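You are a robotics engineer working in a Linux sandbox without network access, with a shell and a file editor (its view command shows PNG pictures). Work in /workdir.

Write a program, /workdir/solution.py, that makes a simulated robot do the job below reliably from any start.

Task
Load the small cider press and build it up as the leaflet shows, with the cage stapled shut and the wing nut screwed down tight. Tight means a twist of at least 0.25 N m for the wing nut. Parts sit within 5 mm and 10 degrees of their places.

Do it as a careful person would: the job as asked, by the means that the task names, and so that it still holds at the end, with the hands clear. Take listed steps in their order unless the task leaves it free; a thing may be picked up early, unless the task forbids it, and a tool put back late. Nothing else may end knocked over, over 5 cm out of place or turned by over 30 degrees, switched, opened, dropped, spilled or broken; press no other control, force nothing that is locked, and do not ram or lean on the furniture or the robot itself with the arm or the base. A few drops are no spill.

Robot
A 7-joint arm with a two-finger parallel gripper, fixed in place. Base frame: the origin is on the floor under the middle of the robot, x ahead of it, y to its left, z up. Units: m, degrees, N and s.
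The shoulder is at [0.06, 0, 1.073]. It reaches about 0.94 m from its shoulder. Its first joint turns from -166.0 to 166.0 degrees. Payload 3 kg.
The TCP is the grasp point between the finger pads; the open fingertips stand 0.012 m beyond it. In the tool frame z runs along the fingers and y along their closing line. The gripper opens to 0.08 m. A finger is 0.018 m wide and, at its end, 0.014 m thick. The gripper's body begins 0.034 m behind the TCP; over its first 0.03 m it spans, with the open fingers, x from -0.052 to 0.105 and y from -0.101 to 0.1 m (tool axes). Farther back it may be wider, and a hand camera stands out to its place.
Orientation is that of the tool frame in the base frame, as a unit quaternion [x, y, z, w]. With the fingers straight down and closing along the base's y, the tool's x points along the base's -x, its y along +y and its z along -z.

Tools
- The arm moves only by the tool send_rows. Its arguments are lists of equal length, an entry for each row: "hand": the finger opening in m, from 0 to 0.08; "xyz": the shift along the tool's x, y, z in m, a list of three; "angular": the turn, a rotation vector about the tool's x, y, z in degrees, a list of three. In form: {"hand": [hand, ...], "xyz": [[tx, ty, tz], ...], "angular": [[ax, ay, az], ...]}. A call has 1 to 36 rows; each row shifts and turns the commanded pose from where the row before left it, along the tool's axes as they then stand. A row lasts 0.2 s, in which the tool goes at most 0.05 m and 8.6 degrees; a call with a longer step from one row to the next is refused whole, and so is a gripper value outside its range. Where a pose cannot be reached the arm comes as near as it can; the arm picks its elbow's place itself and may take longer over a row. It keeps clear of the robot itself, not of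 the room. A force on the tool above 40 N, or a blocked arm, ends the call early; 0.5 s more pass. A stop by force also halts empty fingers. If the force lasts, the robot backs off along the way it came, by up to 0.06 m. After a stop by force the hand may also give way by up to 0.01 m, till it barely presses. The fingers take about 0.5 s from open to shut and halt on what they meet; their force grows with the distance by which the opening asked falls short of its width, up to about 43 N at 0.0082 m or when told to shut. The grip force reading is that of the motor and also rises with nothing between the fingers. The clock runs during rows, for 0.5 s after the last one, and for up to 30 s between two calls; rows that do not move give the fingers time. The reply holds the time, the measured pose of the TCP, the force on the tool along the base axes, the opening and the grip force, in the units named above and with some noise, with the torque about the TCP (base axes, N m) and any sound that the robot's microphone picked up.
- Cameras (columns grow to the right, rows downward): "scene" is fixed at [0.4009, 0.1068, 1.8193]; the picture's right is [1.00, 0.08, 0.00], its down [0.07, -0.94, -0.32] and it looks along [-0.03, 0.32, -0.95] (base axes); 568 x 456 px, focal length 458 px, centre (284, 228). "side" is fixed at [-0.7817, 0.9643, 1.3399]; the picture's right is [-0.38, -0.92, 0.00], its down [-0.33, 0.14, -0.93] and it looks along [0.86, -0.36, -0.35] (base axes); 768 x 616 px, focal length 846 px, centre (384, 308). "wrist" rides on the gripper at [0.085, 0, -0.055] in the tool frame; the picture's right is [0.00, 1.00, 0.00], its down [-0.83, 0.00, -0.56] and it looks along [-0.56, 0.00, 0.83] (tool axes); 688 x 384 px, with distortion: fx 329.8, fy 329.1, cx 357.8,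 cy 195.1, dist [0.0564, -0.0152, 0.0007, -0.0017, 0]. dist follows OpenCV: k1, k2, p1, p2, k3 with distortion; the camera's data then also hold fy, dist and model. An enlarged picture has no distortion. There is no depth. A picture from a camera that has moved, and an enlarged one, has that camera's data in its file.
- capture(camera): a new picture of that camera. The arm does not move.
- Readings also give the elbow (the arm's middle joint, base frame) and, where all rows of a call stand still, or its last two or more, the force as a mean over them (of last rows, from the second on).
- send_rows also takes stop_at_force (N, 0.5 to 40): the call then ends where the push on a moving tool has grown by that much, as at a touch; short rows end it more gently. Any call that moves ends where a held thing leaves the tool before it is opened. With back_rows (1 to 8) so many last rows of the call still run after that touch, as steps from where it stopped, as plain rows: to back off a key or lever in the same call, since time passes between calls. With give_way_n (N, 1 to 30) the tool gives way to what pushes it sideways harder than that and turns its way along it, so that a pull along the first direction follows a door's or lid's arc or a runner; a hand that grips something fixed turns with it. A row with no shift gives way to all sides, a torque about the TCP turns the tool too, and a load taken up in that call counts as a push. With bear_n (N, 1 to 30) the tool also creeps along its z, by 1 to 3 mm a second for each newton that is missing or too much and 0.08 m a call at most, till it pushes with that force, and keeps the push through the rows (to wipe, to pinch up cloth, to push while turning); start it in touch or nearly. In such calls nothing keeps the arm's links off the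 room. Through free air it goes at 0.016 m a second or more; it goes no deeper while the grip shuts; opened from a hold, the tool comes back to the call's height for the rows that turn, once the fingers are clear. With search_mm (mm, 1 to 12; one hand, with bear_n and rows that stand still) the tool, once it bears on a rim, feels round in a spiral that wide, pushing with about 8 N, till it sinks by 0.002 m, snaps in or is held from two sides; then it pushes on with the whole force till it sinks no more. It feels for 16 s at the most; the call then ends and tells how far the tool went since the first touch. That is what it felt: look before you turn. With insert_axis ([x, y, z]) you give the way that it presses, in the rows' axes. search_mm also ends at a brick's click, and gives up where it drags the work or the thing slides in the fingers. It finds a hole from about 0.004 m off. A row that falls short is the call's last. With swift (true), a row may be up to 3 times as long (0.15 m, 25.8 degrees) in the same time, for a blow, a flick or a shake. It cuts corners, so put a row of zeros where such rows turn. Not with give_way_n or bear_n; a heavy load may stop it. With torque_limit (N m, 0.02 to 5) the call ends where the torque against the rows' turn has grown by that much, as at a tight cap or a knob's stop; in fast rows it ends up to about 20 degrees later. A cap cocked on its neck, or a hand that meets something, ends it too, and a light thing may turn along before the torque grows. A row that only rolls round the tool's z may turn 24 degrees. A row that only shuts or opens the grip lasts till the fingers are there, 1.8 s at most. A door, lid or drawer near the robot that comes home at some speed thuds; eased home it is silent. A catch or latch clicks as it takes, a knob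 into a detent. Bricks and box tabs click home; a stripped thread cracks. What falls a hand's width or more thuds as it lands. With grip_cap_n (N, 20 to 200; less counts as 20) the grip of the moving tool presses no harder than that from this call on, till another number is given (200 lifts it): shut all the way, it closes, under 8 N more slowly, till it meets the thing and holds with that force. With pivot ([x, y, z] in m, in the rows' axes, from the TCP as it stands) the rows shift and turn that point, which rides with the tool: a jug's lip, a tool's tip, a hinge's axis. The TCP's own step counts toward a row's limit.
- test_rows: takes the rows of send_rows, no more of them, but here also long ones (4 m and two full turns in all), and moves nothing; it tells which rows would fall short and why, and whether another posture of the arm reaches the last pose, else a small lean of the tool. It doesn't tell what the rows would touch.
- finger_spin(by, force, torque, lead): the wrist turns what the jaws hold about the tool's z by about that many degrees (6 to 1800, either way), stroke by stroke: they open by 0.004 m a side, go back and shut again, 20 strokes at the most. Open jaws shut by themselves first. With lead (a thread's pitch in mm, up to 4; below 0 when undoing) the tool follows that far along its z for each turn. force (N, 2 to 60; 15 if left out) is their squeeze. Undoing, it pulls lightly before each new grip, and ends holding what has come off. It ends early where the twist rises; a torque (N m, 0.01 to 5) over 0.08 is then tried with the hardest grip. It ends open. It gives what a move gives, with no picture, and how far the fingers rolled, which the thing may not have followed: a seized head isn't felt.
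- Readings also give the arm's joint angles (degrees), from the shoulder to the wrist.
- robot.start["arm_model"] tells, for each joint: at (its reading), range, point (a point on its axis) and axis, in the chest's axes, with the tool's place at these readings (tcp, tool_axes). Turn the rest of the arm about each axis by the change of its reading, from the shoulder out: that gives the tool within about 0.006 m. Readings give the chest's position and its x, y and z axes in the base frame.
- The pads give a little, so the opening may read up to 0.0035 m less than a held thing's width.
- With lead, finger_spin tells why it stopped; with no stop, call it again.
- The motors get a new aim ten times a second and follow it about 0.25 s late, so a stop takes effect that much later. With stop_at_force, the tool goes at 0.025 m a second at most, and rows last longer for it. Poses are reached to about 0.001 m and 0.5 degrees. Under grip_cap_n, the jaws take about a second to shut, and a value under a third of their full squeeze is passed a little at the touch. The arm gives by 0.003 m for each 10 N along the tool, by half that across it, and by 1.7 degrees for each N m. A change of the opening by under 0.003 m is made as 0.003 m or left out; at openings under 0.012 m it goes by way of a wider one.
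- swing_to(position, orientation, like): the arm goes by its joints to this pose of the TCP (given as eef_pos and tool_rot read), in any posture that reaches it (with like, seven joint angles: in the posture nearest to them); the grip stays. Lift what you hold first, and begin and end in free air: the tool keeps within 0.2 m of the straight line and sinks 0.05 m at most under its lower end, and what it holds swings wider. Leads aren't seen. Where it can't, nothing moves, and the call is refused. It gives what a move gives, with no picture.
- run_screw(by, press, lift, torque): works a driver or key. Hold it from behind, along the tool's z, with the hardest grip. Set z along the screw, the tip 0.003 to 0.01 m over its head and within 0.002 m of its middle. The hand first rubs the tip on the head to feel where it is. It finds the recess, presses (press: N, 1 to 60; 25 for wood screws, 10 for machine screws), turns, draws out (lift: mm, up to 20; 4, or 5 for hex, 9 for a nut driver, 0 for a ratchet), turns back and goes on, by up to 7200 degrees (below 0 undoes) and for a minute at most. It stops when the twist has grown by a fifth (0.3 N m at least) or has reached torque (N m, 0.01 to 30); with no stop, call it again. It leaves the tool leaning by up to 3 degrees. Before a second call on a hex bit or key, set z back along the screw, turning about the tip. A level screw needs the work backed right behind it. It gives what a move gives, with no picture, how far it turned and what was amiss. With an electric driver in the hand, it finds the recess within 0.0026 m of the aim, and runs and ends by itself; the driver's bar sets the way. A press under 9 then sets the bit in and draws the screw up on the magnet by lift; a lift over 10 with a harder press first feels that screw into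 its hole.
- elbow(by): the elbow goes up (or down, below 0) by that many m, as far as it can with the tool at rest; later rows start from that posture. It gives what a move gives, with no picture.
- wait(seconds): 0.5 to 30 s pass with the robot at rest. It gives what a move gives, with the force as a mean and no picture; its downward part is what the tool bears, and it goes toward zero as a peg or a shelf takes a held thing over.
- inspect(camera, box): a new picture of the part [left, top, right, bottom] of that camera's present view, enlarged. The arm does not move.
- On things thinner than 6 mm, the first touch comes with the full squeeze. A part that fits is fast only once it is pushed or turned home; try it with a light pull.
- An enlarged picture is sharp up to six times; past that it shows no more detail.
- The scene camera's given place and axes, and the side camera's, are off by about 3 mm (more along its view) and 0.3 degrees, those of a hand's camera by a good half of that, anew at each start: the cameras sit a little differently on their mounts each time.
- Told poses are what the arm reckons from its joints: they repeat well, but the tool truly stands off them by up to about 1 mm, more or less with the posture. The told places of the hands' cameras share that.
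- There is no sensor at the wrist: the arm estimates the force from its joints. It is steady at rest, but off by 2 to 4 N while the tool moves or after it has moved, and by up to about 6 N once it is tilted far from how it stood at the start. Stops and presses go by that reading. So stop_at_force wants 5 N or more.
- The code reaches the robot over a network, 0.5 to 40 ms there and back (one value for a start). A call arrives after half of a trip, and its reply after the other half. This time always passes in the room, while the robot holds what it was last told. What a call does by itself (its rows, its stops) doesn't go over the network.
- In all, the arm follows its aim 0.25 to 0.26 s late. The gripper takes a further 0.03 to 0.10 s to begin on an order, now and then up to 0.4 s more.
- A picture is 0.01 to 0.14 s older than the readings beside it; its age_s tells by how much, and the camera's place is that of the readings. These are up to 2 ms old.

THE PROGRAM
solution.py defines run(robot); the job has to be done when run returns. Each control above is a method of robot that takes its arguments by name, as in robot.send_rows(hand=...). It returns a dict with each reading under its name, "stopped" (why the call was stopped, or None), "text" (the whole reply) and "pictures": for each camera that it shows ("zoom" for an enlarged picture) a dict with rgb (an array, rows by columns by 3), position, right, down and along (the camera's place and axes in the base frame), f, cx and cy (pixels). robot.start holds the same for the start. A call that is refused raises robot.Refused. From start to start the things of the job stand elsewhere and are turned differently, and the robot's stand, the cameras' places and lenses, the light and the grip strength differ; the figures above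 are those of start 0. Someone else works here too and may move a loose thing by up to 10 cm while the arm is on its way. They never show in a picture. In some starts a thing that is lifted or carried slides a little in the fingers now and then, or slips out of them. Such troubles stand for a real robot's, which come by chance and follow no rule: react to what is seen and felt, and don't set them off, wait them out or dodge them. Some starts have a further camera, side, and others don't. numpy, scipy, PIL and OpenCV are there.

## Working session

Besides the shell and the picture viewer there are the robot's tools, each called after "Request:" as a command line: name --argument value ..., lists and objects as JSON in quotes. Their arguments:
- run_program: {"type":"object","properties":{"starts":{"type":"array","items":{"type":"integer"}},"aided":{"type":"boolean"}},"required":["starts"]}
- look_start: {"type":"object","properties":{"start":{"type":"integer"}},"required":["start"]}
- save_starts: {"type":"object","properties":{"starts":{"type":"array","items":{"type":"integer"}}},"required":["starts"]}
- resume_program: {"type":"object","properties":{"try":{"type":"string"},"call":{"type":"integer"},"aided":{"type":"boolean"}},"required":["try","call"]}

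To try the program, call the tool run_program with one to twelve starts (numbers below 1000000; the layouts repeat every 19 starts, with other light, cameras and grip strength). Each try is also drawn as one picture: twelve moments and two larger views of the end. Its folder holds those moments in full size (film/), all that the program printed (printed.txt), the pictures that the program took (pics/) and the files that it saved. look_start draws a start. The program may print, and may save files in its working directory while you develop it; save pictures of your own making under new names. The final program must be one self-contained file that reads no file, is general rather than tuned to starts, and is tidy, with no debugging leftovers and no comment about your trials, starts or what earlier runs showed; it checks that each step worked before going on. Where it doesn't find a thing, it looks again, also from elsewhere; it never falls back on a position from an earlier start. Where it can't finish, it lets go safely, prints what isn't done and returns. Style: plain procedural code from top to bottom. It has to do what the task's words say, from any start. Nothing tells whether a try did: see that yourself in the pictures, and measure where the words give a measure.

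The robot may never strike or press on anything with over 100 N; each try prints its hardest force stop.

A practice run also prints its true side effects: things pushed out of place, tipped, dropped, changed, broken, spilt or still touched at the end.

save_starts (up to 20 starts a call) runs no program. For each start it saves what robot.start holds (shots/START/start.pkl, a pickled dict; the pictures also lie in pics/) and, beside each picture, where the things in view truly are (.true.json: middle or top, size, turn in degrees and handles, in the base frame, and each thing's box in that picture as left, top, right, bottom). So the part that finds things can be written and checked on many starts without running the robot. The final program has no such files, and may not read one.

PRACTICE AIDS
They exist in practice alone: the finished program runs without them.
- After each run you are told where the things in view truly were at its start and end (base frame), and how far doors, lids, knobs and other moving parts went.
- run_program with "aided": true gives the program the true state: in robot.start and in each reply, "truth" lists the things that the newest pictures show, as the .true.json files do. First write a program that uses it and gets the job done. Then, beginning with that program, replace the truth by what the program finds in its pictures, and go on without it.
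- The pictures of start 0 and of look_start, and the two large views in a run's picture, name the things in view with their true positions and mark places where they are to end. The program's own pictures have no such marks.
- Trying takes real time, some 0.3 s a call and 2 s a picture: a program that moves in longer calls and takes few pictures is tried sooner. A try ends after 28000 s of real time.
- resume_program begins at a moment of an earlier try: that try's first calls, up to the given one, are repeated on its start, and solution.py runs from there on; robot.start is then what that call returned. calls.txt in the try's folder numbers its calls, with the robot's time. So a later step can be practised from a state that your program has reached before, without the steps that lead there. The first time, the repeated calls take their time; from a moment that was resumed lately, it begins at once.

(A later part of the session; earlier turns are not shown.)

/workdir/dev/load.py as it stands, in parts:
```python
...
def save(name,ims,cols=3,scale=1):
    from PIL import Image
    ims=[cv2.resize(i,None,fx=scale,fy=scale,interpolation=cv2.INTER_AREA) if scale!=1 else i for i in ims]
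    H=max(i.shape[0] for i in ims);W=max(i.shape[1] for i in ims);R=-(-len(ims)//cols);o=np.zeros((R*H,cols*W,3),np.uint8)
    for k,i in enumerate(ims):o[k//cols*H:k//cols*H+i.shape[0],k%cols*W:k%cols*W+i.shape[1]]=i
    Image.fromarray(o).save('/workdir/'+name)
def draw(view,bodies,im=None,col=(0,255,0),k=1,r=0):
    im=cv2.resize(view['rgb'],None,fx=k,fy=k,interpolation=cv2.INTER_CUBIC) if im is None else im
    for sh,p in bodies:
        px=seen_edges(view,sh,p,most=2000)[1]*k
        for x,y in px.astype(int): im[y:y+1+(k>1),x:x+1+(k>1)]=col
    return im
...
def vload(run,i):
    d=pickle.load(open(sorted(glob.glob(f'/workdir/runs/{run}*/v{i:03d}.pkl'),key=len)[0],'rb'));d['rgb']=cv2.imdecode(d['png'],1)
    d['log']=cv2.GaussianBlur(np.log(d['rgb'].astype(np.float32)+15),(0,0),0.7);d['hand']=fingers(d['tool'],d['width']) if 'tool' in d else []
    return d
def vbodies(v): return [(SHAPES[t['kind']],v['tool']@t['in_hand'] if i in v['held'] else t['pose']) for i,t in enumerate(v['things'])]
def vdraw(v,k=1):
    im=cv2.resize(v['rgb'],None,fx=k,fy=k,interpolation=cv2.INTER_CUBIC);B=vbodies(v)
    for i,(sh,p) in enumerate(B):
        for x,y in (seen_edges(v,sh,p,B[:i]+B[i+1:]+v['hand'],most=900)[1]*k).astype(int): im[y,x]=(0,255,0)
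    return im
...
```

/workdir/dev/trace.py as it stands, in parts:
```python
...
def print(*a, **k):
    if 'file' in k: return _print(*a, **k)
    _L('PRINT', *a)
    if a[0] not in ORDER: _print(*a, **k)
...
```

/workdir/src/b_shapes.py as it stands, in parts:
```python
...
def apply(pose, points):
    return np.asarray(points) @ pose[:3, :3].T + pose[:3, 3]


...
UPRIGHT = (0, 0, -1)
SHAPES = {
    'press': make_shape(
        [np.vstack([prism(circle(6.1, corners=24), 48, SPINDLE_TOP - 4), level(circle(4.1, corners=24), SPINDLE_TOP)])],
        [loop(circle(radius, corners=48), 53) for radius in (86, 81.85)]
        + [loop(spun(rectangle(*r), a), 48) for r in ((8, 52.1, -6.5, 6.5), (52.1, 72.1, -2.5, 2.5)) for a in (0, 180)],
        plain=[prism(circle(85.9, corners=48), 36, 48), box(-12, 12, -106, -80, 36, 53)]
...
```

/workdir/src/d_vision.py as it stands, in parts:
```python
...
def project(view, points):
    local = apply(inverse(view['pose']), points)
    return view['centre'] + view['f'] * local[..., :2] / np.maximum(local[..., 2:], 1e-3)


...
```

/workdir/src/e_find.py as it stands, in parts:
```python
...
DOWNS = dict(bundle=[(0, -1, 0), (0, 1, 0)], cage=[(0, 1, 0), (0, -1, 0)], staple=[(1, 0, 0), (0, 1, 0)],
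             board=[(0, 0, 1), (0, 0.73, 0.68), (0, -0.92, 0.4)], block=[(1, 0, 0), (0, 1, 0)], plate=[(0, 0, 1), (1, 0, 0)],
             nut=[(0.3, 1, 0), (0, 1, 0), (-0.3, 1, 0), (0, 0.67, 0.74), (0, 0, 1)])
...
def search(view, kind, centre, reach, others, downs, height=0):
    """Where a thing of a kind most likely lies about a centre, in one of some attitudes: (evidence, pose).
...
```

```bash
cd /workdir && cat src/b_shapes.py; cat dev/t56.py dev/load.py dev/x_slip.py dev/p_all.py; ls dev | tr '\n' ' '
```

```text
# ---------------------------------------------------------------- poses

def shift(x=0.0, y=0.0, z=0.0):
    pose = np.eye(4)
    pose[:3, 3] = x, y, z
    return pose


def turn(x=0.0, y=0.0, z=0.0):
    """The pose of a rotation vector in degrees."""
    pose = np.eye(4)
    pose[:3, :3] = cv2.Rodrigues(np.radians([x, y, z]))[0]
    return pose


def raised(pose, height):
    return shift(z=height) @ pose


def apply(pose, points):
    return np.asarray(points) @ pose[:3, :3].T + pose[:3, 3]


def rotation_of(pose):
    return Rotation.from_matrix(pose[:3, :3]).as_rotvec(degrees=True)


def yaw_of(pose):
    return np.degrees(np.arctan2(pose[1, 0], pose[0, 0]))


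def tilt_of(pose):
    return np.degrees(np.arccos(np.clip(pose[2, 2], -1, 1)))


def wrap(angle):
    return (angle + 180) % 360 - 180


def apart(a, b):
    """Distance and angle between two poses."""
    return np.linalg.norm(a[:3, 3] - b[:3, 3]), np.linalg.norm(rotation_of(inverse(a) @ b))


def between(a, b, share):
    out = a @ turn(*(share * rotation_of(inverse(a) @ b)))
    out[:3, 3] = a[:3, 3] + share * (b[:3, 3] - a[:3, 3])
    return out


def unit(vectors):
    return vectors / (np.linalg.norm(vectors, axis=-1, keepdims=True) + 1e-12)


# ---------------------------------------------------------------- shapes

def circle(radius, x=0, y=0, corners=32):
    angles = np.arange(corners) * 2 * np.pi / corners
    return np.c_[x + radius * np.cos(angles), y + radius * np.sin(angles)]


def rectangle(x0, x1, y0, y1):
    return np.array([[x0, y0], [x1, y0], [x1, y1], [x0, y1]], float)


def half_moon(radius, flat):
    first = np.arcsin(flat / radius)
    angles = np.linspace(first, np.pi - first, 17)
    return radius * np.c_[np.cos(angles), np.sin(angles)]


def spun(outline, angle):
    return outline @ turn(z=angle)[:2, :2].T


def level(outline, z):
    return np.c_[outline, np.full(len(outline), z)]


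def prism(outline, z0, z1):
    return np.vstack([level(outline, z0), level(outline, z1)])


def box(x0, x1, y0, y1, z0, z1):
    return prism(rectangle(x0, x1, y0, y1), z0, z1)


def loop(outline, z):
    """A closed line drawn on a level face."""
    return level(np.vstack([outline, outline[:1]]), z)


def make_shape(solids, lines=(), hoops=(), plain=(), step=1.5, crease=35):
    """Face planes and edge samples of the convex hulls of some point sets.

    An edge between faces that meet at less than the crease angle shows only
    as an outline. Lines are edges drawn on faces that look up, and hoops are
    edges drawn on faces that look away from the z axis. Plain solids show no edges.
    """
    edges, planes = [], []
    solids, shown = [*solids, *plain], len(solids)
    for number, points in enumerate(solids):
        hull = ConvexHull(points * MM)
        normals = hull.equations[:, :3]
        planes.append(np.unique(hull.equations.round(6), axis=0))
        for i, (corners, neighbours) in enumerate(zip(hull.simplices, hull.neighbors)):
            for k, j in enumerate(neighbours):
                bend = normals[i] @ normals[j]
                if i < j and bend < 0.99995 and number < shown:
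                    a, b = hull.points[np.delete(corners, k)]
                    edges.append((a, b, normals[i], normals[j], bend < np.cos(np.radians(crease))))
    up = np.array([0.0, 0.0, 1.0])
    for line in lines:
        edges += [(a * MM, b * MM, up, -up, True) for a, b in zip(line[:-1], line[1:])]
    for line in hoops:
        edges += [(a * MM, b * MM, *[unit((a + b) * [1, 1, 0])] * 2, True) for a, b in zip(line[:-1], line[1:])]
    a, b, left, right, sharp = map(np.array, zip(*edges))
    counts = np.maximum(1, np.round(np.linalg.norm(b - a, axis=1) / (step * MM))).astype(int)
    edge = np.repeat(np.arange(len(edges)), counts)
    share = np.concatenate([(np.arange(n) + 0.5) / n for n in counts])
    points = a[edge] + share[:, None] * (b - a)[edge]
    corners = np.vstack(solids) * MM
    cells = np.unique((points / (3 * MM)).round(), axis=0, return_index=True)[1]
    low, high = corners.min(0), corners.max(0)
    return dict(points=points, along=unit(b - a)[edge], left=left[edge], right=right[edge], sharp=sharp[edge],
                solids=[s * MM for s in solids], corners=corners, probes=np.vstack([corners, points[cells]]),
                planes=np.vstack(planes), first=np.cumsum([0] + [len(p) for p in planes[:-1]]),
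                low=low, high=high, middle=(low + high) / 2, radius=np.linalg.norm(high - low) / 2)


def rounded(x0, x1, y0, y1, z0, z1, r):
    """A box with its edges rounded off."""
    sets = [(r, r, 0), (r, 0, r), (0, r, r), (r, 0.3 * r, 0.3 * r), (0.3 * r, r, 0.3 * r), (0.3 * r, 0.3 * r, r)]
    return np.vstack([box(x0 + a, x1 - a, y0 + b, y1 - b, z0 + c, z1 - c) for a, b, c in sets])


def bundle_layer(inset, z):
    tips = np.array([[50.5 - inset, 8.9 + inset], [47 - inset, 8 + inset]])
    return level(np.vstack([half_moon(54 - inset, 12.5 + inset / 2), tips, tips * [-1, 1]]), z)


FLOOR, SPINDLE_TOP = 44, 201
SLAT_ANGLES = 19.2 * np.arange(-4, 5)
EYE_X, EYE_Y, EYE_TOP = 76, 10, 85
LEG_LENGTH = 21
UPRIGHT = (0, 0, -1)

SHAPES = {
    'press': make_shape(
        [np.vstack([prism(circle(6.1, corners=24), 48, SPINDLE_TOP - 4), level(circle(4.1, corners=24), SPINDLE_TOP)])],
        [loop(circle(radius, corners=48), 53) for radius in (86, 81.85)]
        + [loop(spun(rectangle(*r), a), 48) for r in ((8, 52.1, -6.5, 6.5), (52.1, 72.1, -2.5, 2.5)) for a in (0, 180)],
        plain=[prism(circle(85.9, corners=48), 36, 48), box(-12, 12, -106, -80, 36, 53)]
        + [prism(spun(rectangle(81, 84.3, -17, 17), a), 48, 52.9) for a in np.arange(0, 360, 22.5)]
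        + [np.vstack([level(spun(rectangle(66, 96, -10, 10), a), 0), level(spun(rectangle(66, 78, -10, 10), a), 36)]) for a in (-30, 90, 210)]),
    'leaflet': make_shape([np.array([[x, y, z] for x in (-209, 209) for y, z in ((0, 0), (0, 4), (135, 270), (190, 0))], float)],
                          step=4),
    'bundle': make_shape(
        [np.vstack([bundle_layer(*layer) for layer in ((5, 0), (1.5, 1.5), (0, 5), (0, 57), (1.5, 60.5), (5, 62))])],
        [level(np.array([[x, 12], [x, 47]]), 62) for x in (-18, 18)], crease=60),
    'cage': make_shape(
        [prism(spun(np.array([[-8.9, 57], [8.9, 57], [9.7, 64.3], [-9.7, 64.3]]), a), 0, 92) for a in SLAT_ANGLES]
        + [prism(circle(7.2, x, EYE_Y, 20), 72.3, EYE_TOP) for x in (-EYE_X, EYE_X)],
        [loop(circle(3.6, x, EYE_Y, 16), EYE_TOP) for x in (-EYE_X, EYE_X)],
        [level(half_moon(65.5, 5), z) for z in (11.5, 24.5, 72.5)]),
    'staple': make_shape(
        [rounded(-5, 5, -14, 14, 0, 24, 2.5)]
        + [np.vstack([prism(circle(2.4, 0, y, 12), 4 - LEG_LENGTH, 0), level(circle(0.7, 0, y, 12), -LEG_LENGTH)])
           for y in (-EYE_Y, EYE_Y)], step=0.8, crease=60),
    'holder': make_shape([box(-22, 22, -55, 55, 0, 26)]),
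    'board': make_shape(
        [prism(half_moon(55, 7), 0, 12), box(-39, 39, 18, 32, 12, 32)]
        + [box(x0, x1, 18, 32, 32, 36.5) for x0, x1 in ((-39, -30.3), (-8, 8), (30.3, 39))]),
    'block': make_shape([box(-9, 9, -48, 48, 0, 20)]),
    'plate': make_shape([prism(circle(28), 0, 8), prism(circle(14), 8, 21)], [loop(circle(6.7), 21)], step=1),
    'nut': make_shape([prism(circle(13), 0, 20), rounded(11, 29, -4, 4, 7.5, 30, 3), rounded(-29, -11, -4, 4, 7.5, 30, 3)],
                      [loop(circle(6.3), 20)], step=1, crease=60),
}

# The gripper in the tool frame: body, the box and the camera on it, and the last link. A finger is given at no opening.
HAND = make_shape([
    np.vstack([box(-15.5, 15.5, -92, 92, -35, -34), box(-18, 18, -101, 101, -102, -42), prism(circle(32, corners=12), -110, -92)]),
    box(-52, -29, -16, 16, -81, -44),
    np.array([[x, y, z] for x, z in ((95, -48), (109, -67), (89, -84), (74, -65)) for y in (-14, 14)], float),
    np.array([[x, y, z] for x, z in ((30, -92), (32, -101), (82, -79), (78, -69)) for y in (-6, 6)], float),
    prism(circle(45, corners=12), -220, -110), prism(spun(rectangle(0, 94, -30, 30), -45), -148, -110)], step=3)
FINGER = make_shape([
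    np.vstack([box(-9, 9, 0, 14.5, -5.5, 9.7), box(-6.7, 6.7, 0, 14.5, 0, 12)]),
    np.vstack([box(-9, 9, 7, 14.5, -6, -5.5), box(-10.3, 10.3, 10, 25.5, -34, -22)])])


def fingers(tool, opening):
    return [(FINGER, tool @ turn(z=angle) @ shift(y=opening / 2)) for angle in (0, 180)]


def gripper(tool, opening):
    return [(HAND, tool)] + fingers(tool, opening)


def body(thing):
    return SHAPES[thing['kind']], thing['pose']


def middle_of(thing):
    return apply(thing['pose'], SHAPES[thing['kind']]['middle'])


def resting(kind, down):
    """The pose of a part that lies on the level 0, with its middle over the origin and a direction of its frame pointing down."""
    down, shape = unit(np.add(down, [1e-6, 0, 0])), SHAPES[kind]
    pose = turn(*unit(np.cross(down, [0, 0, -1])) * np.degrees(np.arccos(-down[2])))
    return shift(*-apply(pose, shape['middle'])[:2], -apply(pose, shape['corners'])[:, 2].min()) @ pose


def down_of(thing):
    return -thing['pose'][2, :3]


def fallen(thing):
    return bool(tilt_of(thing['pose']) > 30)


def gap_to_points(shape, points, most):
    """Distance of the nearest point from a shape, in the shape's frame; never more than most."""
    near = points[((points > shape['low'] - most) & (points < shape['high'] + most)).all(1)]
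    if not len(near):
        return most
    heights = near @ shape['planes'][:, :3].T + shape['planes'][:, 3]
    return min(most, np.maximum.reduceat(heights, shape['first'], axis=1).min())


def clearance(movers, obstacles, most=0.02):
    """The least gap between two lists of (shape, pose); below 0 where they overlap."""
    for shape, pose in movers:
        centre = apply(pose, shape['middle'])
        for other, other_pose in obstacles:
            reach = max(most, 0.001)
            if np.linalg.norm(centre - apply(other_pose, other['middle'])) < shape['radius'] + other['radius'] + reach:
                relative = inverse(other_pose) @ pose
                most = min(most, gap_to_points(other, apply(relative, shape['probes']), reach),
                           gap_to_points(shape, apply(inverse(relative), other['probes']), reach))
    return most


def lowest(bodies):
    """Height of the lowest corner above the bench."""
    return min(apply(pose, shape['corners'])[:, 2].min() for shape, pose in bodies) - BENCH

exec(open('/workdir/dev/load.py').read())
import time
ims=[]
T=[UPRIGHT]+[(*p,-1) for p in circle(0.22,corners=6)]
for run,ids,tr in (('069_start1',(8,9,10),(.368,.387,.824)),('069_start11',(13,14,15),(.468,.527,.819))):
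    for i in ids:
        v=vload(run,i);B=vbodies(v);P=v['things'][0]['pose']
        for downs in (T[:1],T):
            t0=time.time();e,p=search(v,'bundle',P[:3,3],.11,B,downs,.047)
            if p is None: print(run,i,None);continue
            print(run,i,len(downs),round(float(e),2),((apply(p,SHAPES['bundle']['middle'])-tr)/MM).round(),round(yaw_of(p)),(-p[2,:3]).round(2),'clear %.1f'%(clearance([(SHAPES['bundle'],p)],B,.01)/MM),round(time.time()-t0,1))
        ims.append(draw(v,[(SHAPES['bundle'],p)]) if p is not None else v['rgb'])
save('a.png',ims,3,.9)
import glob,sys,pickle,json
for _f in sorted(glob.glob('/workdir/src/*.py')): exec(compile(open(_f).read(),_f,'exec'))
NAMES={'pulp bundle':('bundle',31),'cage half':('cage',34.4),'cage staple':('staple',0),'half-moon board':('board',31),'press block':('block',0),'pressure plate':('plate',0),'wing nut':('nut',0),'staple block':('holder',0)}
def from_truth(t):
    k,o=NAMES[t['name']]
    return dict(kind=k,pose=shift(t['centre'][0],t['centre'][1],t['foot_top_z'][0]+(0.021 if k=='staple' else 0))@turn(z=t['yaw'])@shift(y=-o*MM))
def truth(s):
    T={}
    for c in ['scene','wrist','side']:
        for t in json.load(open(f'/workdir/shots/{s}/pics/000_{c}.true.json'))['things']:T[(t['name'],tuple(t['centre']))]=t
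    L=[from_truth(t) for t in T.values() if t['name']!='staple block']
    st=[t for t in L if t['kind']=='staple'];h=between(st[0]['pose'],st[1]['pose'],.5);h[2,3]=.74
    return L+[dict(kind='holder',pose=h)]
def start(s): return pickle.load(open(f'/workdir/shots/{s}/start.pkl','rb'))
def views(s):
    f=sorted(glob.glob(f'/workdir/runs/*_start{s}/views.pkl'))[-1];d=pickle.load(open(f,'rb'))
    for v in d['V'].values(): v['log']=cv2.GaussianBlur(np.log(v['rgb'].astype(np.float32)+15),(0,0),0.7)
    return d
def save(name,ims,cols=3,scale=1):
    from PIL import Image
    ims=[cv2.resize(i,None,fx=scale,fy=scale,interpolation=cv2.INTER_AREA) if scale!=1 else i for i in ims]
    H=max(i.shape[0] for i in ims);W=max(i.shape[1] for i in ims);R=-(-len(ims)//cols);o=np.zeros((R*H,cols*W,3),np.uint8)
    for k,i in enumerate(ims):o[k//cols*H:k//cols*H+i.shape[0],k%cols*W:k%cols*W+i.shape[1]]=i
    Image.fromarray(o).save('/workdir/'+name)
def draw(view,bodies,im=None,col=(0,255,0),k=1,r=0):
    im=cv2.resize(view['rgb'],None,fx=k,fy=k,interpolation=cv2.INTER_CUBIC) if im is None else im
    for sh,p in bodies:
        px=seen_edges(view,sh,p,most=2000)[1]*k
        for x,y in px.astype(int): im[y:y+1+(k>1),x:x+1+(k>1)]=col
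    return im
def world(s):
    FX=pickle.load(open('/workdir/dev/fixed.pkl','rb'))[s];st=start(s)
    P=dict(kind='press',pose=pickle.load(open('/workdir/dev/press.pkl','rb'))[s])
    w=dict(edge=.238,chain=arm_chain(st),held=None,grasps={},press=P,things=[P,dict(kind='leaflet',pose=FX['leaflet'])]+truth(s),opening=.08)
    w['bench']=cv2.convexHull(np.vstack([apply(t['pose'],SHAPES[t['kind']]['corners'])[:,:2] for t in w['things']]).astype(np.float32))
    read_arm(w,st);w['aim']=w['tool'];return w
def vload(run,i):
    d=pickle.load(open(sorted(glob.glob(f'/workdir/runs/{run}*/v{i:03d}.pkl'),key=len)[0],'rb'));d['rgb']=cv2.imdecode(d['png'],1)
    d['log']=cv2.GaussianBlur(np.log(d['rgb'].astype(np.float32)+15),(0,0),0.7);d['hand']=fingers(d['tool'],d['width']) if 'tool' in d else []
    return d
def vbodies(v): return [(SHAPES[t['kind']],v['tool']@t['in_hand'] if i in v['held'] else t['pose']) for i,t in enumerate(v['things'])]
def vdraw(v,k=1):
    im=cv2.resize(v['rgb'],None,fx=k,fy=k,interpolation=cv2.INTER_CUBIC);B=vbodies(v)
    for i,(sh,p) in enumerate(B):
        for x,y in (seen_edges(v,sh,p,B[:i]+B[i+1:]+v['hand'],most=900)[1]*k).astype(int): im[y,x]=(0,255,0)
    return im
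def show(run,ids,cols=3,over=True,k=1): save('a.png',[vdraw(vload(run,i),k) if over else vload(run,i)['rgb'] for i in ids],cols)


# ---- development: let parts fall on the way, at a random row
_slip = dict(rng=None, armed=False)
_SLIP_P, _SLIP_KINDS = globals().get('SLIP_P', 0.5), globals().get('SLIP_KINDS', ORDER)
_travel0, _send0, _pick0 = travel, send, pick_up
def pick_up(w, pick):
    if _slip['rng'] is None: _slip['rng'] = np.random.default_rng(int(abs(w['mount_error']['wrist'][0, 3]) * 1e9))
    ok = _pick0(w, pick); t = pick['thing']
    _slip['armed'] = ok and not t.get('tried') and t['kind'] in _SLIP_KINDS and _slip['rng'].random() < _SLIP_P
    if ok: t['tried'] = True
    return ok
def travel(w, goal):
    _slip['in'] = True
    try: return _travel0(w, goal)
    finally: _slip['in'] = False
def send(w, poses, opening=None, **k):
    if not (_slip['armed'] and _slip.get('in') and w['held'] and len(poses) > 4): return _send0(w, poses, opening, **k)
    _slip['armed'] = False; n = int(_slip['rng'].integers(1, len(poses) - 1)); t = w['held']
    if not _send0(w, poses[:n], opening, **k): return False
    m = apply(w['tool'] @ t['in_hand'], SHAPES[t['kind']]['middle'])
    _L('LAB drop', t['kind'], 'row', n, 'of', len(poses), 'from press %.0f' % (np.linalg.norm((m - w['press']['pose'][:3, 3])[:2]) / MM), 'height %.0f' % (lowest(carried(w, w['tool'])[3:]) / MM))
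    _send0(w, poses[n:n + 1] * 2, min(.08, w['width'] + .014)); _send0(w, [w['aim']], 0)
    w['stopped'] = 'the held thing left the tool' if w['width'] < .004 else None
    return not w['stopped'] and _send0(w, poses[n + 1:], opening, **k)
def screw_down(w, nut):
    nut['placed'] = True; _L('LAB nut on spindle')

SLIP_P = 0.45
calib.pkl colour.py ed.py fixed.pkl lab.py load.py m2.py mounts.pkl p_all.py press.pkl resume.py say.py shapefit.py t1.py t10.py t11.py t12.py t13.py t14.py t15.py t16.py t17.py t18.py t19.py t2.py t20.py t21.py t22.py t23.py t24.py t25.py t26.py t27.py t28.py t29.py t3.py t30.py t31.py t32.py t33.py t34.py t35.py t36.py t37.py t38.py t39.py t4.py t40.py t41.py t42.py t43.py t44.py t45.py t46.py t47.py t48.py t49.py t5.py t50.py t51.py t52.py t53.py t54.py t55.py t56.py t6.py t7.py t8.py t9.py t_collect.py trace.py x_drag.py x_drop.py x_edge.py x_elbow.py x_nopress.py x_rest.py x_screw.py x_slip.py x_tip.py x_window.py 
```

```bash
cd /workdir && cat dev/trace.py; uniq runs/069_start17/log.txt | grep -v "   \. " | tail -70 | cut -c1-220; ls runs/069_start17 | tail -8; ls -t dev/*.py | head -5
```

```text
# ---- development trace (not part of the final program)
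import pickle as _pk, time as _tm, os as _os, traceback as _tb
_log = open('log.txt', 'w', buffering=1); _T0 = _tm.time(); _S = dict(n=0, v=0, w=None, depth=0)
np.set_printoptions(precision=2, suppress=True, linewidth=200)
def _L(*a): print(f"[{_S['n']} {_tm.time() - _T0:.0f}s]", *a, file=_log)
_print = print
def print(*a, **k):
    if 'file' in k: return _print(*a, **k)
    _L('PRINT', *a)
    if a[0] not in ORDER: _print(*a, **k)
def _d(a, b):
    e = inverse(a) @ b; return f"{np.round(e[:3, 3] / MM, 1)} {np.round(rotation_of(e), 1)}"
class _Rob:
    def __init__(s, r): s.r = r; s.start = r.start; s.Refused = r.Refused
    def __getattr__(s, name):
        def f(**k):
            _S['n'] += 1; out = getattr(s.r, name)(**k)
            if out.get('truth'): _S['truth'] = out['truth']
            if name not in ('inspect', 'capture'):
                t = out['text']; extra = [l for l in t.split('\n') if l.split(':')[0] not in ('time_s', 'eef_pos', 'tool_rot', 'force', 'moment', 'grip_width', 'gripper_force', 'joint angles', 'elbow', 'chest position', 'chest axes', 'mean force', "joints allow a turn about the tool's z of")]
                extra = [l.split('; the commanded')[0][:150] for l in extra if not l.startswith(('stops so far', 'hardest press'))]
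                if extra: _L('  !', name, {a: b for a, b in k.items() if a not in ('hand', 'xyz', 'angular')}, extra)
                _S['t'] = out.get('time_s')
            return out
        return f
def _state(w): return {k: v for k, v in w.items() if k not in ('robot', 'grasps')}
def _wrap(name, before=None, after=None):
    g = globals()
    if name not in g: return
    f = g[name]
    def h(*a, **k):
        c = before(*a, **k) if before else None
        r = f(*a, **k)
        if after: after(r, c, *a, **k)
        return r
    g[name] = h
def _keep(r, c, w, *a, **k):
    _S['v'] += 1; r['id'] = _S['v']
    d = {k: v for k, v in r.items() if k not in ('log', 'hand', 'rgb')}; d['width'] = w['width']
    d['things'] = [dict(t) for t in w['things']]; d['held'] = [i for i, t in enumerate(w['things']) if t is w['held']]
    d['png'] = cv2.imencode('.png', r['rgb'])[1]; _pk.dump(d, open(f"v{_S['v']:03d}.pkl", 'wb'))
_wrap('wrist_view', None, _keep); _wrap('scene_view', None, _keep)
_wrap('refit', lambda w, v, t, *a, **k: t['pose'], lambda r, c, w, v, t, *a, **k: _L('refit', 'v%d' % v['id'], t['kind'], round(r, 2), _d(c, t['pose'])))
_wrap('see_hold', lambda w, v: w['held']['in_hand'], lambda r, c, w, v: _L('hold', 'v%d' % v['id'], r, _d(np.eye(4), w['held']['in_hand'] @ inverse(c)), round(edge_support(v, SHAPES[w['held']['kind']], v['tool'] @ w['held']['in_hand']), 2), 'w', w['width']))
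_wrap('see_press', lambda w, v, k=None: [(t, t['pose']) for t in w['things'] if t is w['press'] or (t['kind'] == k and t.get('placed'))], lambda r, c, w, v, k=None: _L('press', 'v%d' % v['id'], [_d(p, t['pose']) for t, p in c]))
_wrap('travel', None, lambda r, c, w, *a, **k: r or _pk.dump((_state(w), a), open(f"fail{_S['n']:03d}.pkl", 'wb')) or _L('travel failed', w['joints'], _d(a[0], w['tool'])))
def _snap(w, tag): _pk.dump(_state(w), open(f"w{_S['n']:03d}.pkl", 'wb')); _L('==', tag, 't', _S.get('t'))
_wrap('pick_up', lambda w, p: _snap(w, f"pick {p['thing']['kind']} {middle_of(p['thing']).round(3).tolist()} at {(p['grasp']['pose'][:3, 3] / MM).round()} lean {p['grasp']['lean']} skew {p['skew']} cost {p['cost']:.1f} aside {p['aside'] / MM}"))
_wrap('send', None, lambda r, c, w, poses, opening=None, **k: _L('  . %d rows' % len(poses), 'err', ((w['tool'] - poses[-1])[:3, 3] / MM).round(1), round(apart(w['tool'], poses[-1])[1], 1), 'z %.1f' % ((w['tool'][2, 3] - BENCH) / MM), 'F', w['force'], 'M', w['moment'], 'w', w['width'], 'q', w['joints'].round().astype(int)))
_wrap('set_elbow', lambda w: (_S['n'], w['joints']), lambda r, c, w: _S['n'] > c[0] and _L('  . elbow', c[1].round().astype(int), w['joints'].round().astype(int), _d(w['aim'], w['tool'])))
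_wrap('screw_down', lambda w, *a: _snap(w, 'screw'))
_wrap('see_nut', None, lambda r, c, w, nut: _L('nut gap', round(r / MM, 1), round(yaw_of(nut['pose']))))
_wrap('tighten', None, lambda r, c, w, idle: _L('tighten', r, idle))
_wrap('look_round', lambda w: _snap(w, 'look round %s' % [t['kind'] for t in w['things'] if t.get('lost')]))
_wrap('find_missing', lambda w, *a: len(w['things']), lambda r, c, w, v, *a: c > 2 and _L('found', 'v%d' % v['id'], [(t['kind'], middle_of(t).round(3).tolist(), round(yaw_of(t['pose'])), t.get('placed')) for t in w['things'][c:]]))
_wrap('put_on_bench', lambda w, spot: _L('== bench', spot[:2, 3]))
_wrap('measure_press', None, lambda r, c, w: _L('survey', [t['kind'][:2] for t in w['things']], 'mount', _d(np.eye(4), w['mount_error']['wrist'])))
_wrap('sits_at', None, lambda r, c, t, place: _L('PRINT', t['kind'], r, ((inverse(place) @ t['pose'])[:3, 3] / MM).round(1), round(yaw_of(inverse(place) @ t['pose']), 1)))
_wrap('lower', lambda *a: _S['n'], lambda r, c, w, goal, way, at: (not r or _S['n'] - c > 14) and _L('lower', r, 'calls', _S['n'] - c))
def _tbwrap(name):
    f = globals()[name]
    def h(*a, **k):
        try: return f(*a, **k)
        except Exception: _L(_tb.format_exc()[-700:]); raise
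    globals()[name] = h
_tbwrap('survey'); _tbwrap('build')
_run = run
def run(robot):
    try: _run(_Rob(robot))
    except Exception: _L(_tb.format_exc()); raise
    _L('end', _S.get('t'))
_wrap('plan_slide', lambda w, t: _snap(w, 'slide %s %s' % (t['kind'], middle_of(t).round(3).tolist())), lambda r, c, w, t: _L('slide', r and ((r[1] / MM).round(), r[2], 'tilt', round(180 - tilt_of(r[0])))))
[481 915s] refit v100 staple 0 [0. 0. 0.] [-0.  0.  0.]
[481 915s] found v100 []
[483 917s] refit v101 plate 0.81 [0.  0.1 0. ] [ 0.  -0.   4.6]
[483 917s] refit v101 staple 0 [0. 0. 0.] [-0. -0.  0.]
[483 917s] refit v101 staple 0 [0. 0. 0.] [-0.  0.  0.]
[483 917s] found v101 []
[485 920s] refit v102 staple 0 [0. 0. 0.] [-0. -0.  0.]
[485 920s] refit v102 staple 0 [0. 0. 0.] [-0.  0.  0.]
[485 920s] found v102 []
[487 923s] refit v103 staple 0 [0. 0. 0.] [-0. -0.  0.]
[487 923s] refit v103 staple 0 [0. 0. 0.] [-0.  0.  0.]
[487 923s] found v103 []
[489 926s] refit v104 block 0.71 [ 0.3  0.3 -0. ] [-0.  -0.   0.1]
[489 926s] refit v104 staple 0 [0. 0. 0.] [-0. -0.  0.]
[489 926s] refit v104 staple 0 [0. 0. 0.] [-0.  0.  0.]
[489 926s] found v104 []
[491 928s] refit v105 staple 0 [0. 0. 0.] [-0. -0.  0.]
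[491 928s] refit v105 staple 0 [0. 0. 0.] [-0.  0.  0.]
[491 928s] found v105 []
[508 942s] refit v106 staple 0.46 [-4.4 -7.  -0. ] [ 0.  -0.   0.9]
[508 942s] refit v106 staple 0 [0. 0. 0.] [-0. -0.  0.]
[508 946s] found v106 []
[514 958s] refit v107 staple 0 [0. 0. 0.] [-0. -0.  0.]
[514 958s] refit v107 staple 0.64 [9.  1.4 0. ] [-0.  -0.   1.3]
[514 958s] found v107 []
[516 961s] refit v108 board 0.86 [-0.1  0.1 -0. ] [ 0.  -0.  -0.4]
[516 961s] refit v108 staple 0 [0. 0. 0.] [-0. -0.  0.]
[516 961s] refit v108 staple 0 [0. 0. 0.] [-0.  0.  0.]
[516 963s] found v108 []
[518 967s] refit v109 staple 0 [0. 0. 0.] [-0. -0.  0.]
[518 967s] refit v109 staple 0 [0. 0. 0.] [-0.  0.  0.]
[518 967s] found v109 []
[520 970s] refit v110 staple 0 [0. 0. 0.] [-0. -0.  0.]
[520 970s] refit v110 staple 0 [0. 0. 0.] [-0.  0.  0.]
[520 971s] found v110 []
[522 974s] refit v111 plate 0.79 [-0.1  0.1  0. ] [-0.   0.   4.2]
[522 974s] refit v111 staple 0 [0. 0. 0.] [-0. -0.  0.]
[522 974s] refit v111 staple 0 [0. 0. 0.] [-0.  0.  0.]
[522 974s] found v111 []
[526 979s] refit v112 staple 0.45 [-8.   0.6 -0. ] [-0.  -0.   0.6]
[526 979s] refit v112 staple 0 [0. 0. 0.] [-0. -0.  0.]
[526 979s] refit v112 staple 0 [0. 0. 0.] [-0.  0.  0.]
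[526 979s] found v112 []
[528 982s] refit v113 block 0.75 [ 0.2  0.5 -0. ] [ 0.  -0.   0.3]
[528 982s] refit v113 staple 0.52 [-2.5 10.7  0. ] [-0.  -0.   1.6]
[528 982s] refit v113 staple 0.47 [-3.   8.6 -0. ] [-0.   0.   0.5]
[528 982s] refit v113 staple 0 [0. 0. 0.] [-0.  0.  0.]
[528 982s] found v113 []
[530 985s] refit v114 staple 0 [0. 0. 0.] [-0. -0.  0.]
[530 985s] refit v114 staple 0 [0. 0. 0.] [-0.  0.  0.]
[530 985s] found v114 []
[530 985s] Traceback (most recent call last):
  File "solution.py", line 2210, in h
    try: return f(*a, **k)
                ~^^^^^^^^^
  File "solution.py", line 2107, in build
    look_round(w)
    ~~~~~~~~~~^^^
  File "solution.py", line 2180, in h
    r = f(*a, **k)
  File "solution.py", line 1701, in look_round
    require(not missing_kinds(w), f"not found: {', '.join(missing_kinds(w))}")
    ~~~~~~~^^^^^^^^^^^^^^^^^^^^^^^^^^^^^^^^^^^^^^^^^^^^^^^^^^^^^^^^^^^^^^^^^^^
  File "solution.py", line 1539, in require
    raise RuntimeError(what)
RuntimeError: not found: staple

[530 985s] PRINT Not done: not found: staple. Still to be fitted: staple, board, block, plate, nut.
[532 988s]   ! send_rows {} ['out of reach, approached as far as the arm can: row 4 (row 4: the arm is stretched; short by 0.009 m and 0.0 degrees)']
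[532 988s] end 843.2
w305.pkl
w309.pkl
w321.pkl
w331.pkl
w354.pkl
w360.pkl
w436.pkl
w444.pkl
dev/t56.py
dev/t55.py
dev/p_all.py
dev/t54.py
dev/x_rest.py
```

```bash
cd /workdir && uniq runs/069_start17/log.txt | grep -v "   \. " | grep -v "refit .* 0 \[0" | grep -n -A200 "LAB drop staple" | grep -v "found v... \[\]" | head -90 | cut -c1-200; cat dev/t55.py; cat dev/t45.py
```

```text
92:[221 542s] LAB drop staple row 4 of 11 from press 238 height 85
93-[223 544s] travel failed [ 71.7  40.6 -11.5  89.7   9.5  50.9  93. ] [138.2  12.8  38.8] [ 0.   0.7 -8.7]
94-[223 544s] lower False calls 3
95-[224 545s] == look round ['staple'] t 428.0
96-[228 550s] refit v49 staple 0.53 [6.4 1.3 0. ] [-0.  -0.   0.6]
97-[228 550s] refit v49 staple 0 [-0. -0.  0.] [-0.  0.  0.]
98-[228 550s] refit v49 staple 0.53 [11.2 -0.1  0. ] [ 0.   0.  -4.4]
99-[228 551s] found v49 [('staple', [0.396, 0.62, 0.745], -10, None)]
100-[228 551s] == pick staple [0.286, 0.662, 0.767] at [ 0.  0. 16.] lean 0 skew (0, 0) cost 0.0 aside [0. 0. 0.] t 433.9
101-[233 556s] refit v50 staple 0.88 [ 1.4  0.1 -0. ] [-0.   0.   1.9]
102-[235 559s] refit v51 staple 0.9 [-0.3  0.2  0. ] [-0.   0.  -2.1]
103-[239 566s] hold v52 True [-0.3  0.  -0.4] [ 0.   1.  -0.1] 0.93 w 0.0281
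104:[240 574s] LAB drop staple row 20 of 25 from press 123 height 143
105-[241 575s]   ! send_rows {} ['heard: thud']
106-[242 576s] travel failed [  39.9   26.8   -7.1  104.9    5.7   48.8 -106.4] [43.2 25.1 -5. ] [ 0.2  0.  -1. ]
107-[242 576s] lower False calls 3
108-[243 577s] == look round ['staple'] t 456.2
109-[249 583s] refit v53 block 0.56 [31.3  9.3  0. ] [-0.  -0.   6.1]
110-[249 583s] refit v53 staple 0.5 [ 4.7  3.1 -0. ] [0.  0.  5.5]
111-[249 583s] found v53 [('staple', [0.594, 0.338, 0.745], -147, None)]
112-[249 584s] == pick staple [0.594, 0.338, 0.745] at [-10.   0.  15.] lean -24 skew (0, 0) cost 2.7 aside [0. 0. 0.] t 463.5
113-[255 591s] refit v54 staple 0.88 [-0.  -0.3 -0.3] [0.5 0.  0. ]
114-[257 593s] refit v55 staple 0.82 [-0.  -0.3  0.1] [0.2 0.  0. ]
115-[261 599s] hold v56 True [-0.2  0.  -0.2] [-0.  -0.9 -0.4] 0.87 w 0.0271
116:[262 602s] LAB drop staple row 4 of 22 from press 127 height 106
117-[264 604s] travel failed [  32.9   21.1   -0.1  119.9   13.2   41.9 -114.6] [ 43.4  92.6 182.1] [  0.9 -75.9  -2.2]
118-[264 604s] lower False calls 3
119-[265 605s] == look round ['staple'] t 484.0
120-[268 609s] refit v57 block 0.78 [ 0.3 -0.6 -0. ] [-0.  -0.   1.4]
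121-[268 609s] refit v57 staple 0 [-0. -0.  0.] [-0.  0.  0.]
122-[268 609s] refit v57 staple 0.54 [5.4 0.2 0. ] [ 0.   0.  -4.4]
123-[268 610s] found v57 []
124-[270 613s] refit v58 block 0.63 [ 0.3  0.5 -0. ] [0.  0.  0.1]
125-[270 613s] refit v58 staple 0.6 [-5.6  4.2 -0. ] [0.  0.  9.9]
126-[270 615s] found v58 []
127-[275 622s] refit v59 block 0.67 [-0.1  0.8 -0. ] [0.  0.  0.1]
128-[275 622s] refit v59 staple 0 [-0. -0.  0.] [-0.  0.  0.]
129-[275 623s] found v59 []
130-[290 635s] refit v60 staple 0.45 [-4.3 -7.  -0. ] [0.  0.  0.9]
131-[290 637s] found v60 [('staple', [0.406, 0.607, 0.763], 145, None)]
132-[290 637s] == pick staple [0.406, 0.607, 0.763] at [ 0.  0. 16.] lean 9 skew (0, 0) cost 0.2 aside [0. 0. 0.] t 513.8
133-[297 649s] refit v61 staple 0.71 [15.1 -5.7 -0. ] [ 0.   0.  -0.9]
134-[298 652s] == pick staple [0.396, 0.62, 0.762] at [ 0.  0. 16.] lean 9 skew (0, 0) cost 0.2 aside [0. 0. 0.] t 529.8
135-[301 654s] refit v62 staple 0.67 [3.7 1.  0. ] [ 0.  -0.  -0.7]
136-[303 657s] refit v63 staple 0.51 [ 6.5 -0.2 -0. ] [ -0.    0.  -12.2]
137-[305 659s] == pick staple [0.388, 0.626, 0.762] at [ 0.  0. 16.] lean 9 skew (0, 0) cost 0.3 aside [0. 0. 0.] t 536.7
138-[308 661s] refit v64 staple 0.69 [-5.  -1.2 -0. ] [-0.   0.  14.4]
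139-[309 662s] == pick staple [0.392, 0.623, 0.762] at [ 0.  0. 16.] lean 9 skew (0, 0) cost 0.2 aside [0. 0. 0.] t 539.3
140-[312 664s] refit v65 staple 0.71 [-0.6  0.4  0. ] [ 0. -0. -1.]
141-[314 667s] refit v66 staple 0.52 [ 2.8 -0.2 -0. ] [ 0.  -0.  -2.4]
142-[321 674s] == look round ['staple'] t 552.8
143-[327 681s] refit v67 staple 0.86 [ 0.   0.1 -0.2] [-0.8 -0.  -0. ]
144-[327 681s] refit v67 staple 0.54 [ 7.6 -0.1  0. ] [-0.  0. -1.]
145-[327 681s] refit v67 staple 0 [-0. -0.  0.] [-0.  0.  0.]
146-[327 681s] refit v67 staple 0.57 [ 2.5 -7.3 -0. ] [ 0.   0.  -3.9]
147-[327 681s] found v67 []
148-[331 686s] refit v68 staple 0.93 [-0.  -0.2 -0.4] [ 0.3 -0.   0. ]
149-[331 686s] refit v68 staple 0 [-0. -0.  0.] [-0.  0.  0.]
150-[331 687s] refit v68 staple 0.6 [ 0.  -1.3 -0. ] [ 0.   0.  -1.1]
151-[331 687s] found v68 [('staple', [0.418, 0.609, 0.745], 124, None)]
152-[331 687s] == pick staple [0.396, 0.62, 0.745] at [-10.  -0.  15.] lean 24 skew (0, 0) cost 2.8 aside [-22.49  26.82   0.  ] t 565.9
153-[335 695s] refit v69 staple 0.89 [ 0.  -0.4  0.6] [1.5 0.  0. ]
154-[337 697s] refit v70 staple 0.87 [-0.  -0.1 -0.1] [-0.1  0.  -0. ]
155-[343 706s] hold v71 True [-0.  -0.1 -0. ] [-0.2  1.   0.9] 0.81 w 0.0271
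156-[347 722s] hold v72 True [-0.1 -0.1 -0.1] [-0.5 -0.4 -0.7] 0.93 w 0.0271
157-[347 722s] press v72 ['[ 0.1 -0.1 -0. ] [-0.  0. -0.]', '[-0.1  0.5 -0. ] [-0.  -0.   0.4]', '[-0.1  0.  -0. ] [ 0.   0.  -0.3]']
158-[349 729s]   ! send_rows {'stop_at_force': 8} ['stopped in row 11: the force on the tool changed by as much as was asked']
159-[354 734s] press v73 ['[-0.   0.1  0. ] [-0. -0. -0.]']
160-[354 734s] refit v73 staple 0.81 [-0.4 -0.   0. ] [-0.  -0.   0.1]
161-[354 734s] PRINT staple True [-0.3  0.7  0. ] 0.4
162-[354 735s] == pick staple [0.418, 0.609, 0.745] at [-10.  -0.  15.] lean 45 skew (0, 0) cost 11.7 aside [0. 0. 0.] t 602.5
163-[359 743s] refit v74 staple 0 [ 0. -0.  0.] [-0. -0.  0.]
164-[360 744s] == look round ['staple'] t 612.0
165-[364 749s] refit v75 staple 0.56 [ 4.2 -4.3 -0. ] [-0.  -0.   1.2]
166-[364 749s] found v75 []
167-[366 752s] refit v76 staple 0.47 [-4.6 -8.5  0. ] [ 0.  0. -1.]
168-[366 753s] refit v76 staple 0.53 [0.9 0.3 0. ] [ 0.   0.  -4.6]
169-[366 753s] found v76 []
170-[368 757s] refit v77 staple 0.59 [ 3.4 -1.1  0. ] [-0.   0.   0.8]
171-[368 757s] refit v77 staple 0.49 [3.4 1.1 0. ] [-0.  -0.   0.5]
172-[368 758s] found v77 []
173-[385 772s] refit v78 staple 0.47 [-4.2 -7.  -0. ] [ 0.   0.  -0.3]
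174-[385 773s] found v78 []
175-[391 785s] found v79 []
176-[393 789s] refit v80 board 0.8 [-1.  1. -0.] [ 0.  -0.  -1.9]
177-[393 789s] refit v80 staple 0.6 [2.  0.7 0. ] [ 0.  -0.   1.3]
178-[393 789s] found v80 []
179-[395 792s] found v81 []
180-[397 795s] found v82 []
181-[399 797s] refit v83 plate 0.8 [-0.8 -0.6  0. ] [ 0.  -0.  -3.7]
# refit jumps: support of the near fit against the best jumped fit, on all saved refits that moved > 12 mm
exec(open('/workdir/dev/load.py').read())
import re
from multiprocessing import Pool
def one(a):
    f,k,line=a
    v=pickle.load(open(f,'rb'))
    if 'tool' not in v: return []
    v['rgb']=cv2.imdecode(v['png'],1);v['log']=cv2.GaussianBlur(np.log(v['rgb'].astype(np.float32)+15),(0,0),0.7);v['hand']=fingers(v['tool'],v['width'])
    B=vbodies(v);c=[i for i,t in enumerate(v['things']) if t['kind']==k and not t.get('placed')]
    if not c: return []
    i=min(c,key=lambda i:np.linalg.norm(middle_of(v['things'][i])-v['tool'][:3,3]));t=v['things'][i];o=B[:i]+B[i+1:];sh=SHAPES[k]
    if np.linalg.norm(middle_of(t)-v['tool'][:3,3])>.13: return []
    p=fit(v,sh,t['pose'],o)
    return [(f[14:],line,'near',round(edge_support(v,sh,p,o),2),round(apart(p,t['pose'])[0]/MM),'z',round((v['tool'][2,3]-middle_of(t)[2])/MM))]
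if __name__=='__main__':
    J=[]
    for r in ('044','049','050','051','052','056','068','069'):
        for d in sorted(glob.glob(f'/workdir/runs/{r}_*')):
            try: L=open(d+'/log.txt').read()
            except Exception: continue
            for line in sorted(set(L.splitlines())):
                m=re.search(r"refit v(\d+) (\w+) ([\d.]+) \[(.*?)\]",line)
                if m and float(m[3])>.45 and np.linalg.norm(np.array(m[4].split(),float))>12: J.append((d+'/v%03d.pkl'%int(m[1]),m[2],m[0][6:]))
    for x in Pool(2).map(one,J,2):
        for r in x: print(*r)
# survey on all saved first mosaics; lists what is missing/wrong and the weakest evidence
exec(open('/workdir/dev/load.py').read())
import time
np.set_printoptions(precision=2,suppress=True)
for run in sys.argv[1:]:
    s=int(run.split('start')[1])%19; v=vload(run,1); t0=time.time(); st=start(s); ch=arm_chain(st)
    w=dict(lens=st['pictures'],chain=ch,held=None,tool=np.eye(4),opening=.08,width=.08)
    press=find_press(v,ch,pickle.load(open('/workdir/dev/press.pkl','rb'))[s][:3,3],.5)
    w['press']=dict(kind='press',pose=press); w['things']=[w['press'],dict(kind='leaflet',pose=find_leaflet(v,press)[1])]
    find_missing(w,v,press[:3,3],.62,.3,False); out=[]
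    for t in truth(s):
        c=[o for o in w['things'] if o['kind']==t['kind'] and np.linalg.norm(middle_of(o)-middle_of(t))<.02]
        if not c:
            others=obstacles_of(w); p=fit(v,SHAPES[t['kind']],match_edges(v,SHAPES[t['kind']],[t['pose']],shifts_within(.015,MM))[0])
            px=np.argwhere(silhouette(v,[(SHAPES[t['kind']],p)])); likeness(v,'block')
            out.append(('MISSING',t['kind'],round(evidence(v,t['kind'],p,others),2),round(edge_support(v,SHAPES[t['kind']],p),2),np.median(v['tones'][px[:,0],px[:,1]],0)))
        else:
            e=evidence(v,t['kind'],c[0]['pose'],obstacles_of(w,[c[0]]))
            if e<.45: out.append((t['kind'],round(float(e),2)))
            if abs(wrap((yaw_of(c[0]['pose'])-yaw_of(t['pose']))*360/SYMMETRY.get(t['kind'],360)))>20 and t['kind']!='plate': out.append(('TURNED',t['kind']))
    print(run[-2:],len(w['things']),out,flush=True)
```

```bash
cd /workdir && cat > dev/t57.py <<'E'
exec(open('/workdir/dev/load.py').read())
ims=[]
for i in (60,61,68):
    v=vload('069_start17',i);B=vbodies(v)
    P=v['things'][0]['pose']
    if i==61:
        ims.append(vdraw(v));continue
    e,p=search(v,'staple',np.array([.4,.62,.74]),.2,B,[UPRIGHT]+DOWNS['staple'])
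    print(i,e,None if p is None else (apply(p,SHAPES['staple']['middle']).round(3),(-p[2,:3]).round(2)))
    im=vdraw(v)
    if p is not None: im=draw(v,[(SHAPES['staple'],p)],im,(255,0,0))
    c=project(v,np.array([.4,.62,.745])).astype(int); r=60 if i==60 else 130
    im=im[max(0,c[1]-r):c[1]+r,max(0,c[0]-r):c[0]+r]
    ims.append(cv2.resize(im,(520,520),interpolation=cv2.INTER_CUBIC))
save('a.png',ims,3)
E
export OMP_NUM_THREADS=1 OPENBLAS_NUM_THREADS=1; python3 dev/t57.py
```

```text
60 0.6077962066077871 (array([0.406, 0.607, 0.763]), array([ 0.,  0., -1.]))
68 0.5884078820285157 (array([0.415, 0.61 , 0.762]), array([ 0.,  0., -1.]))
```

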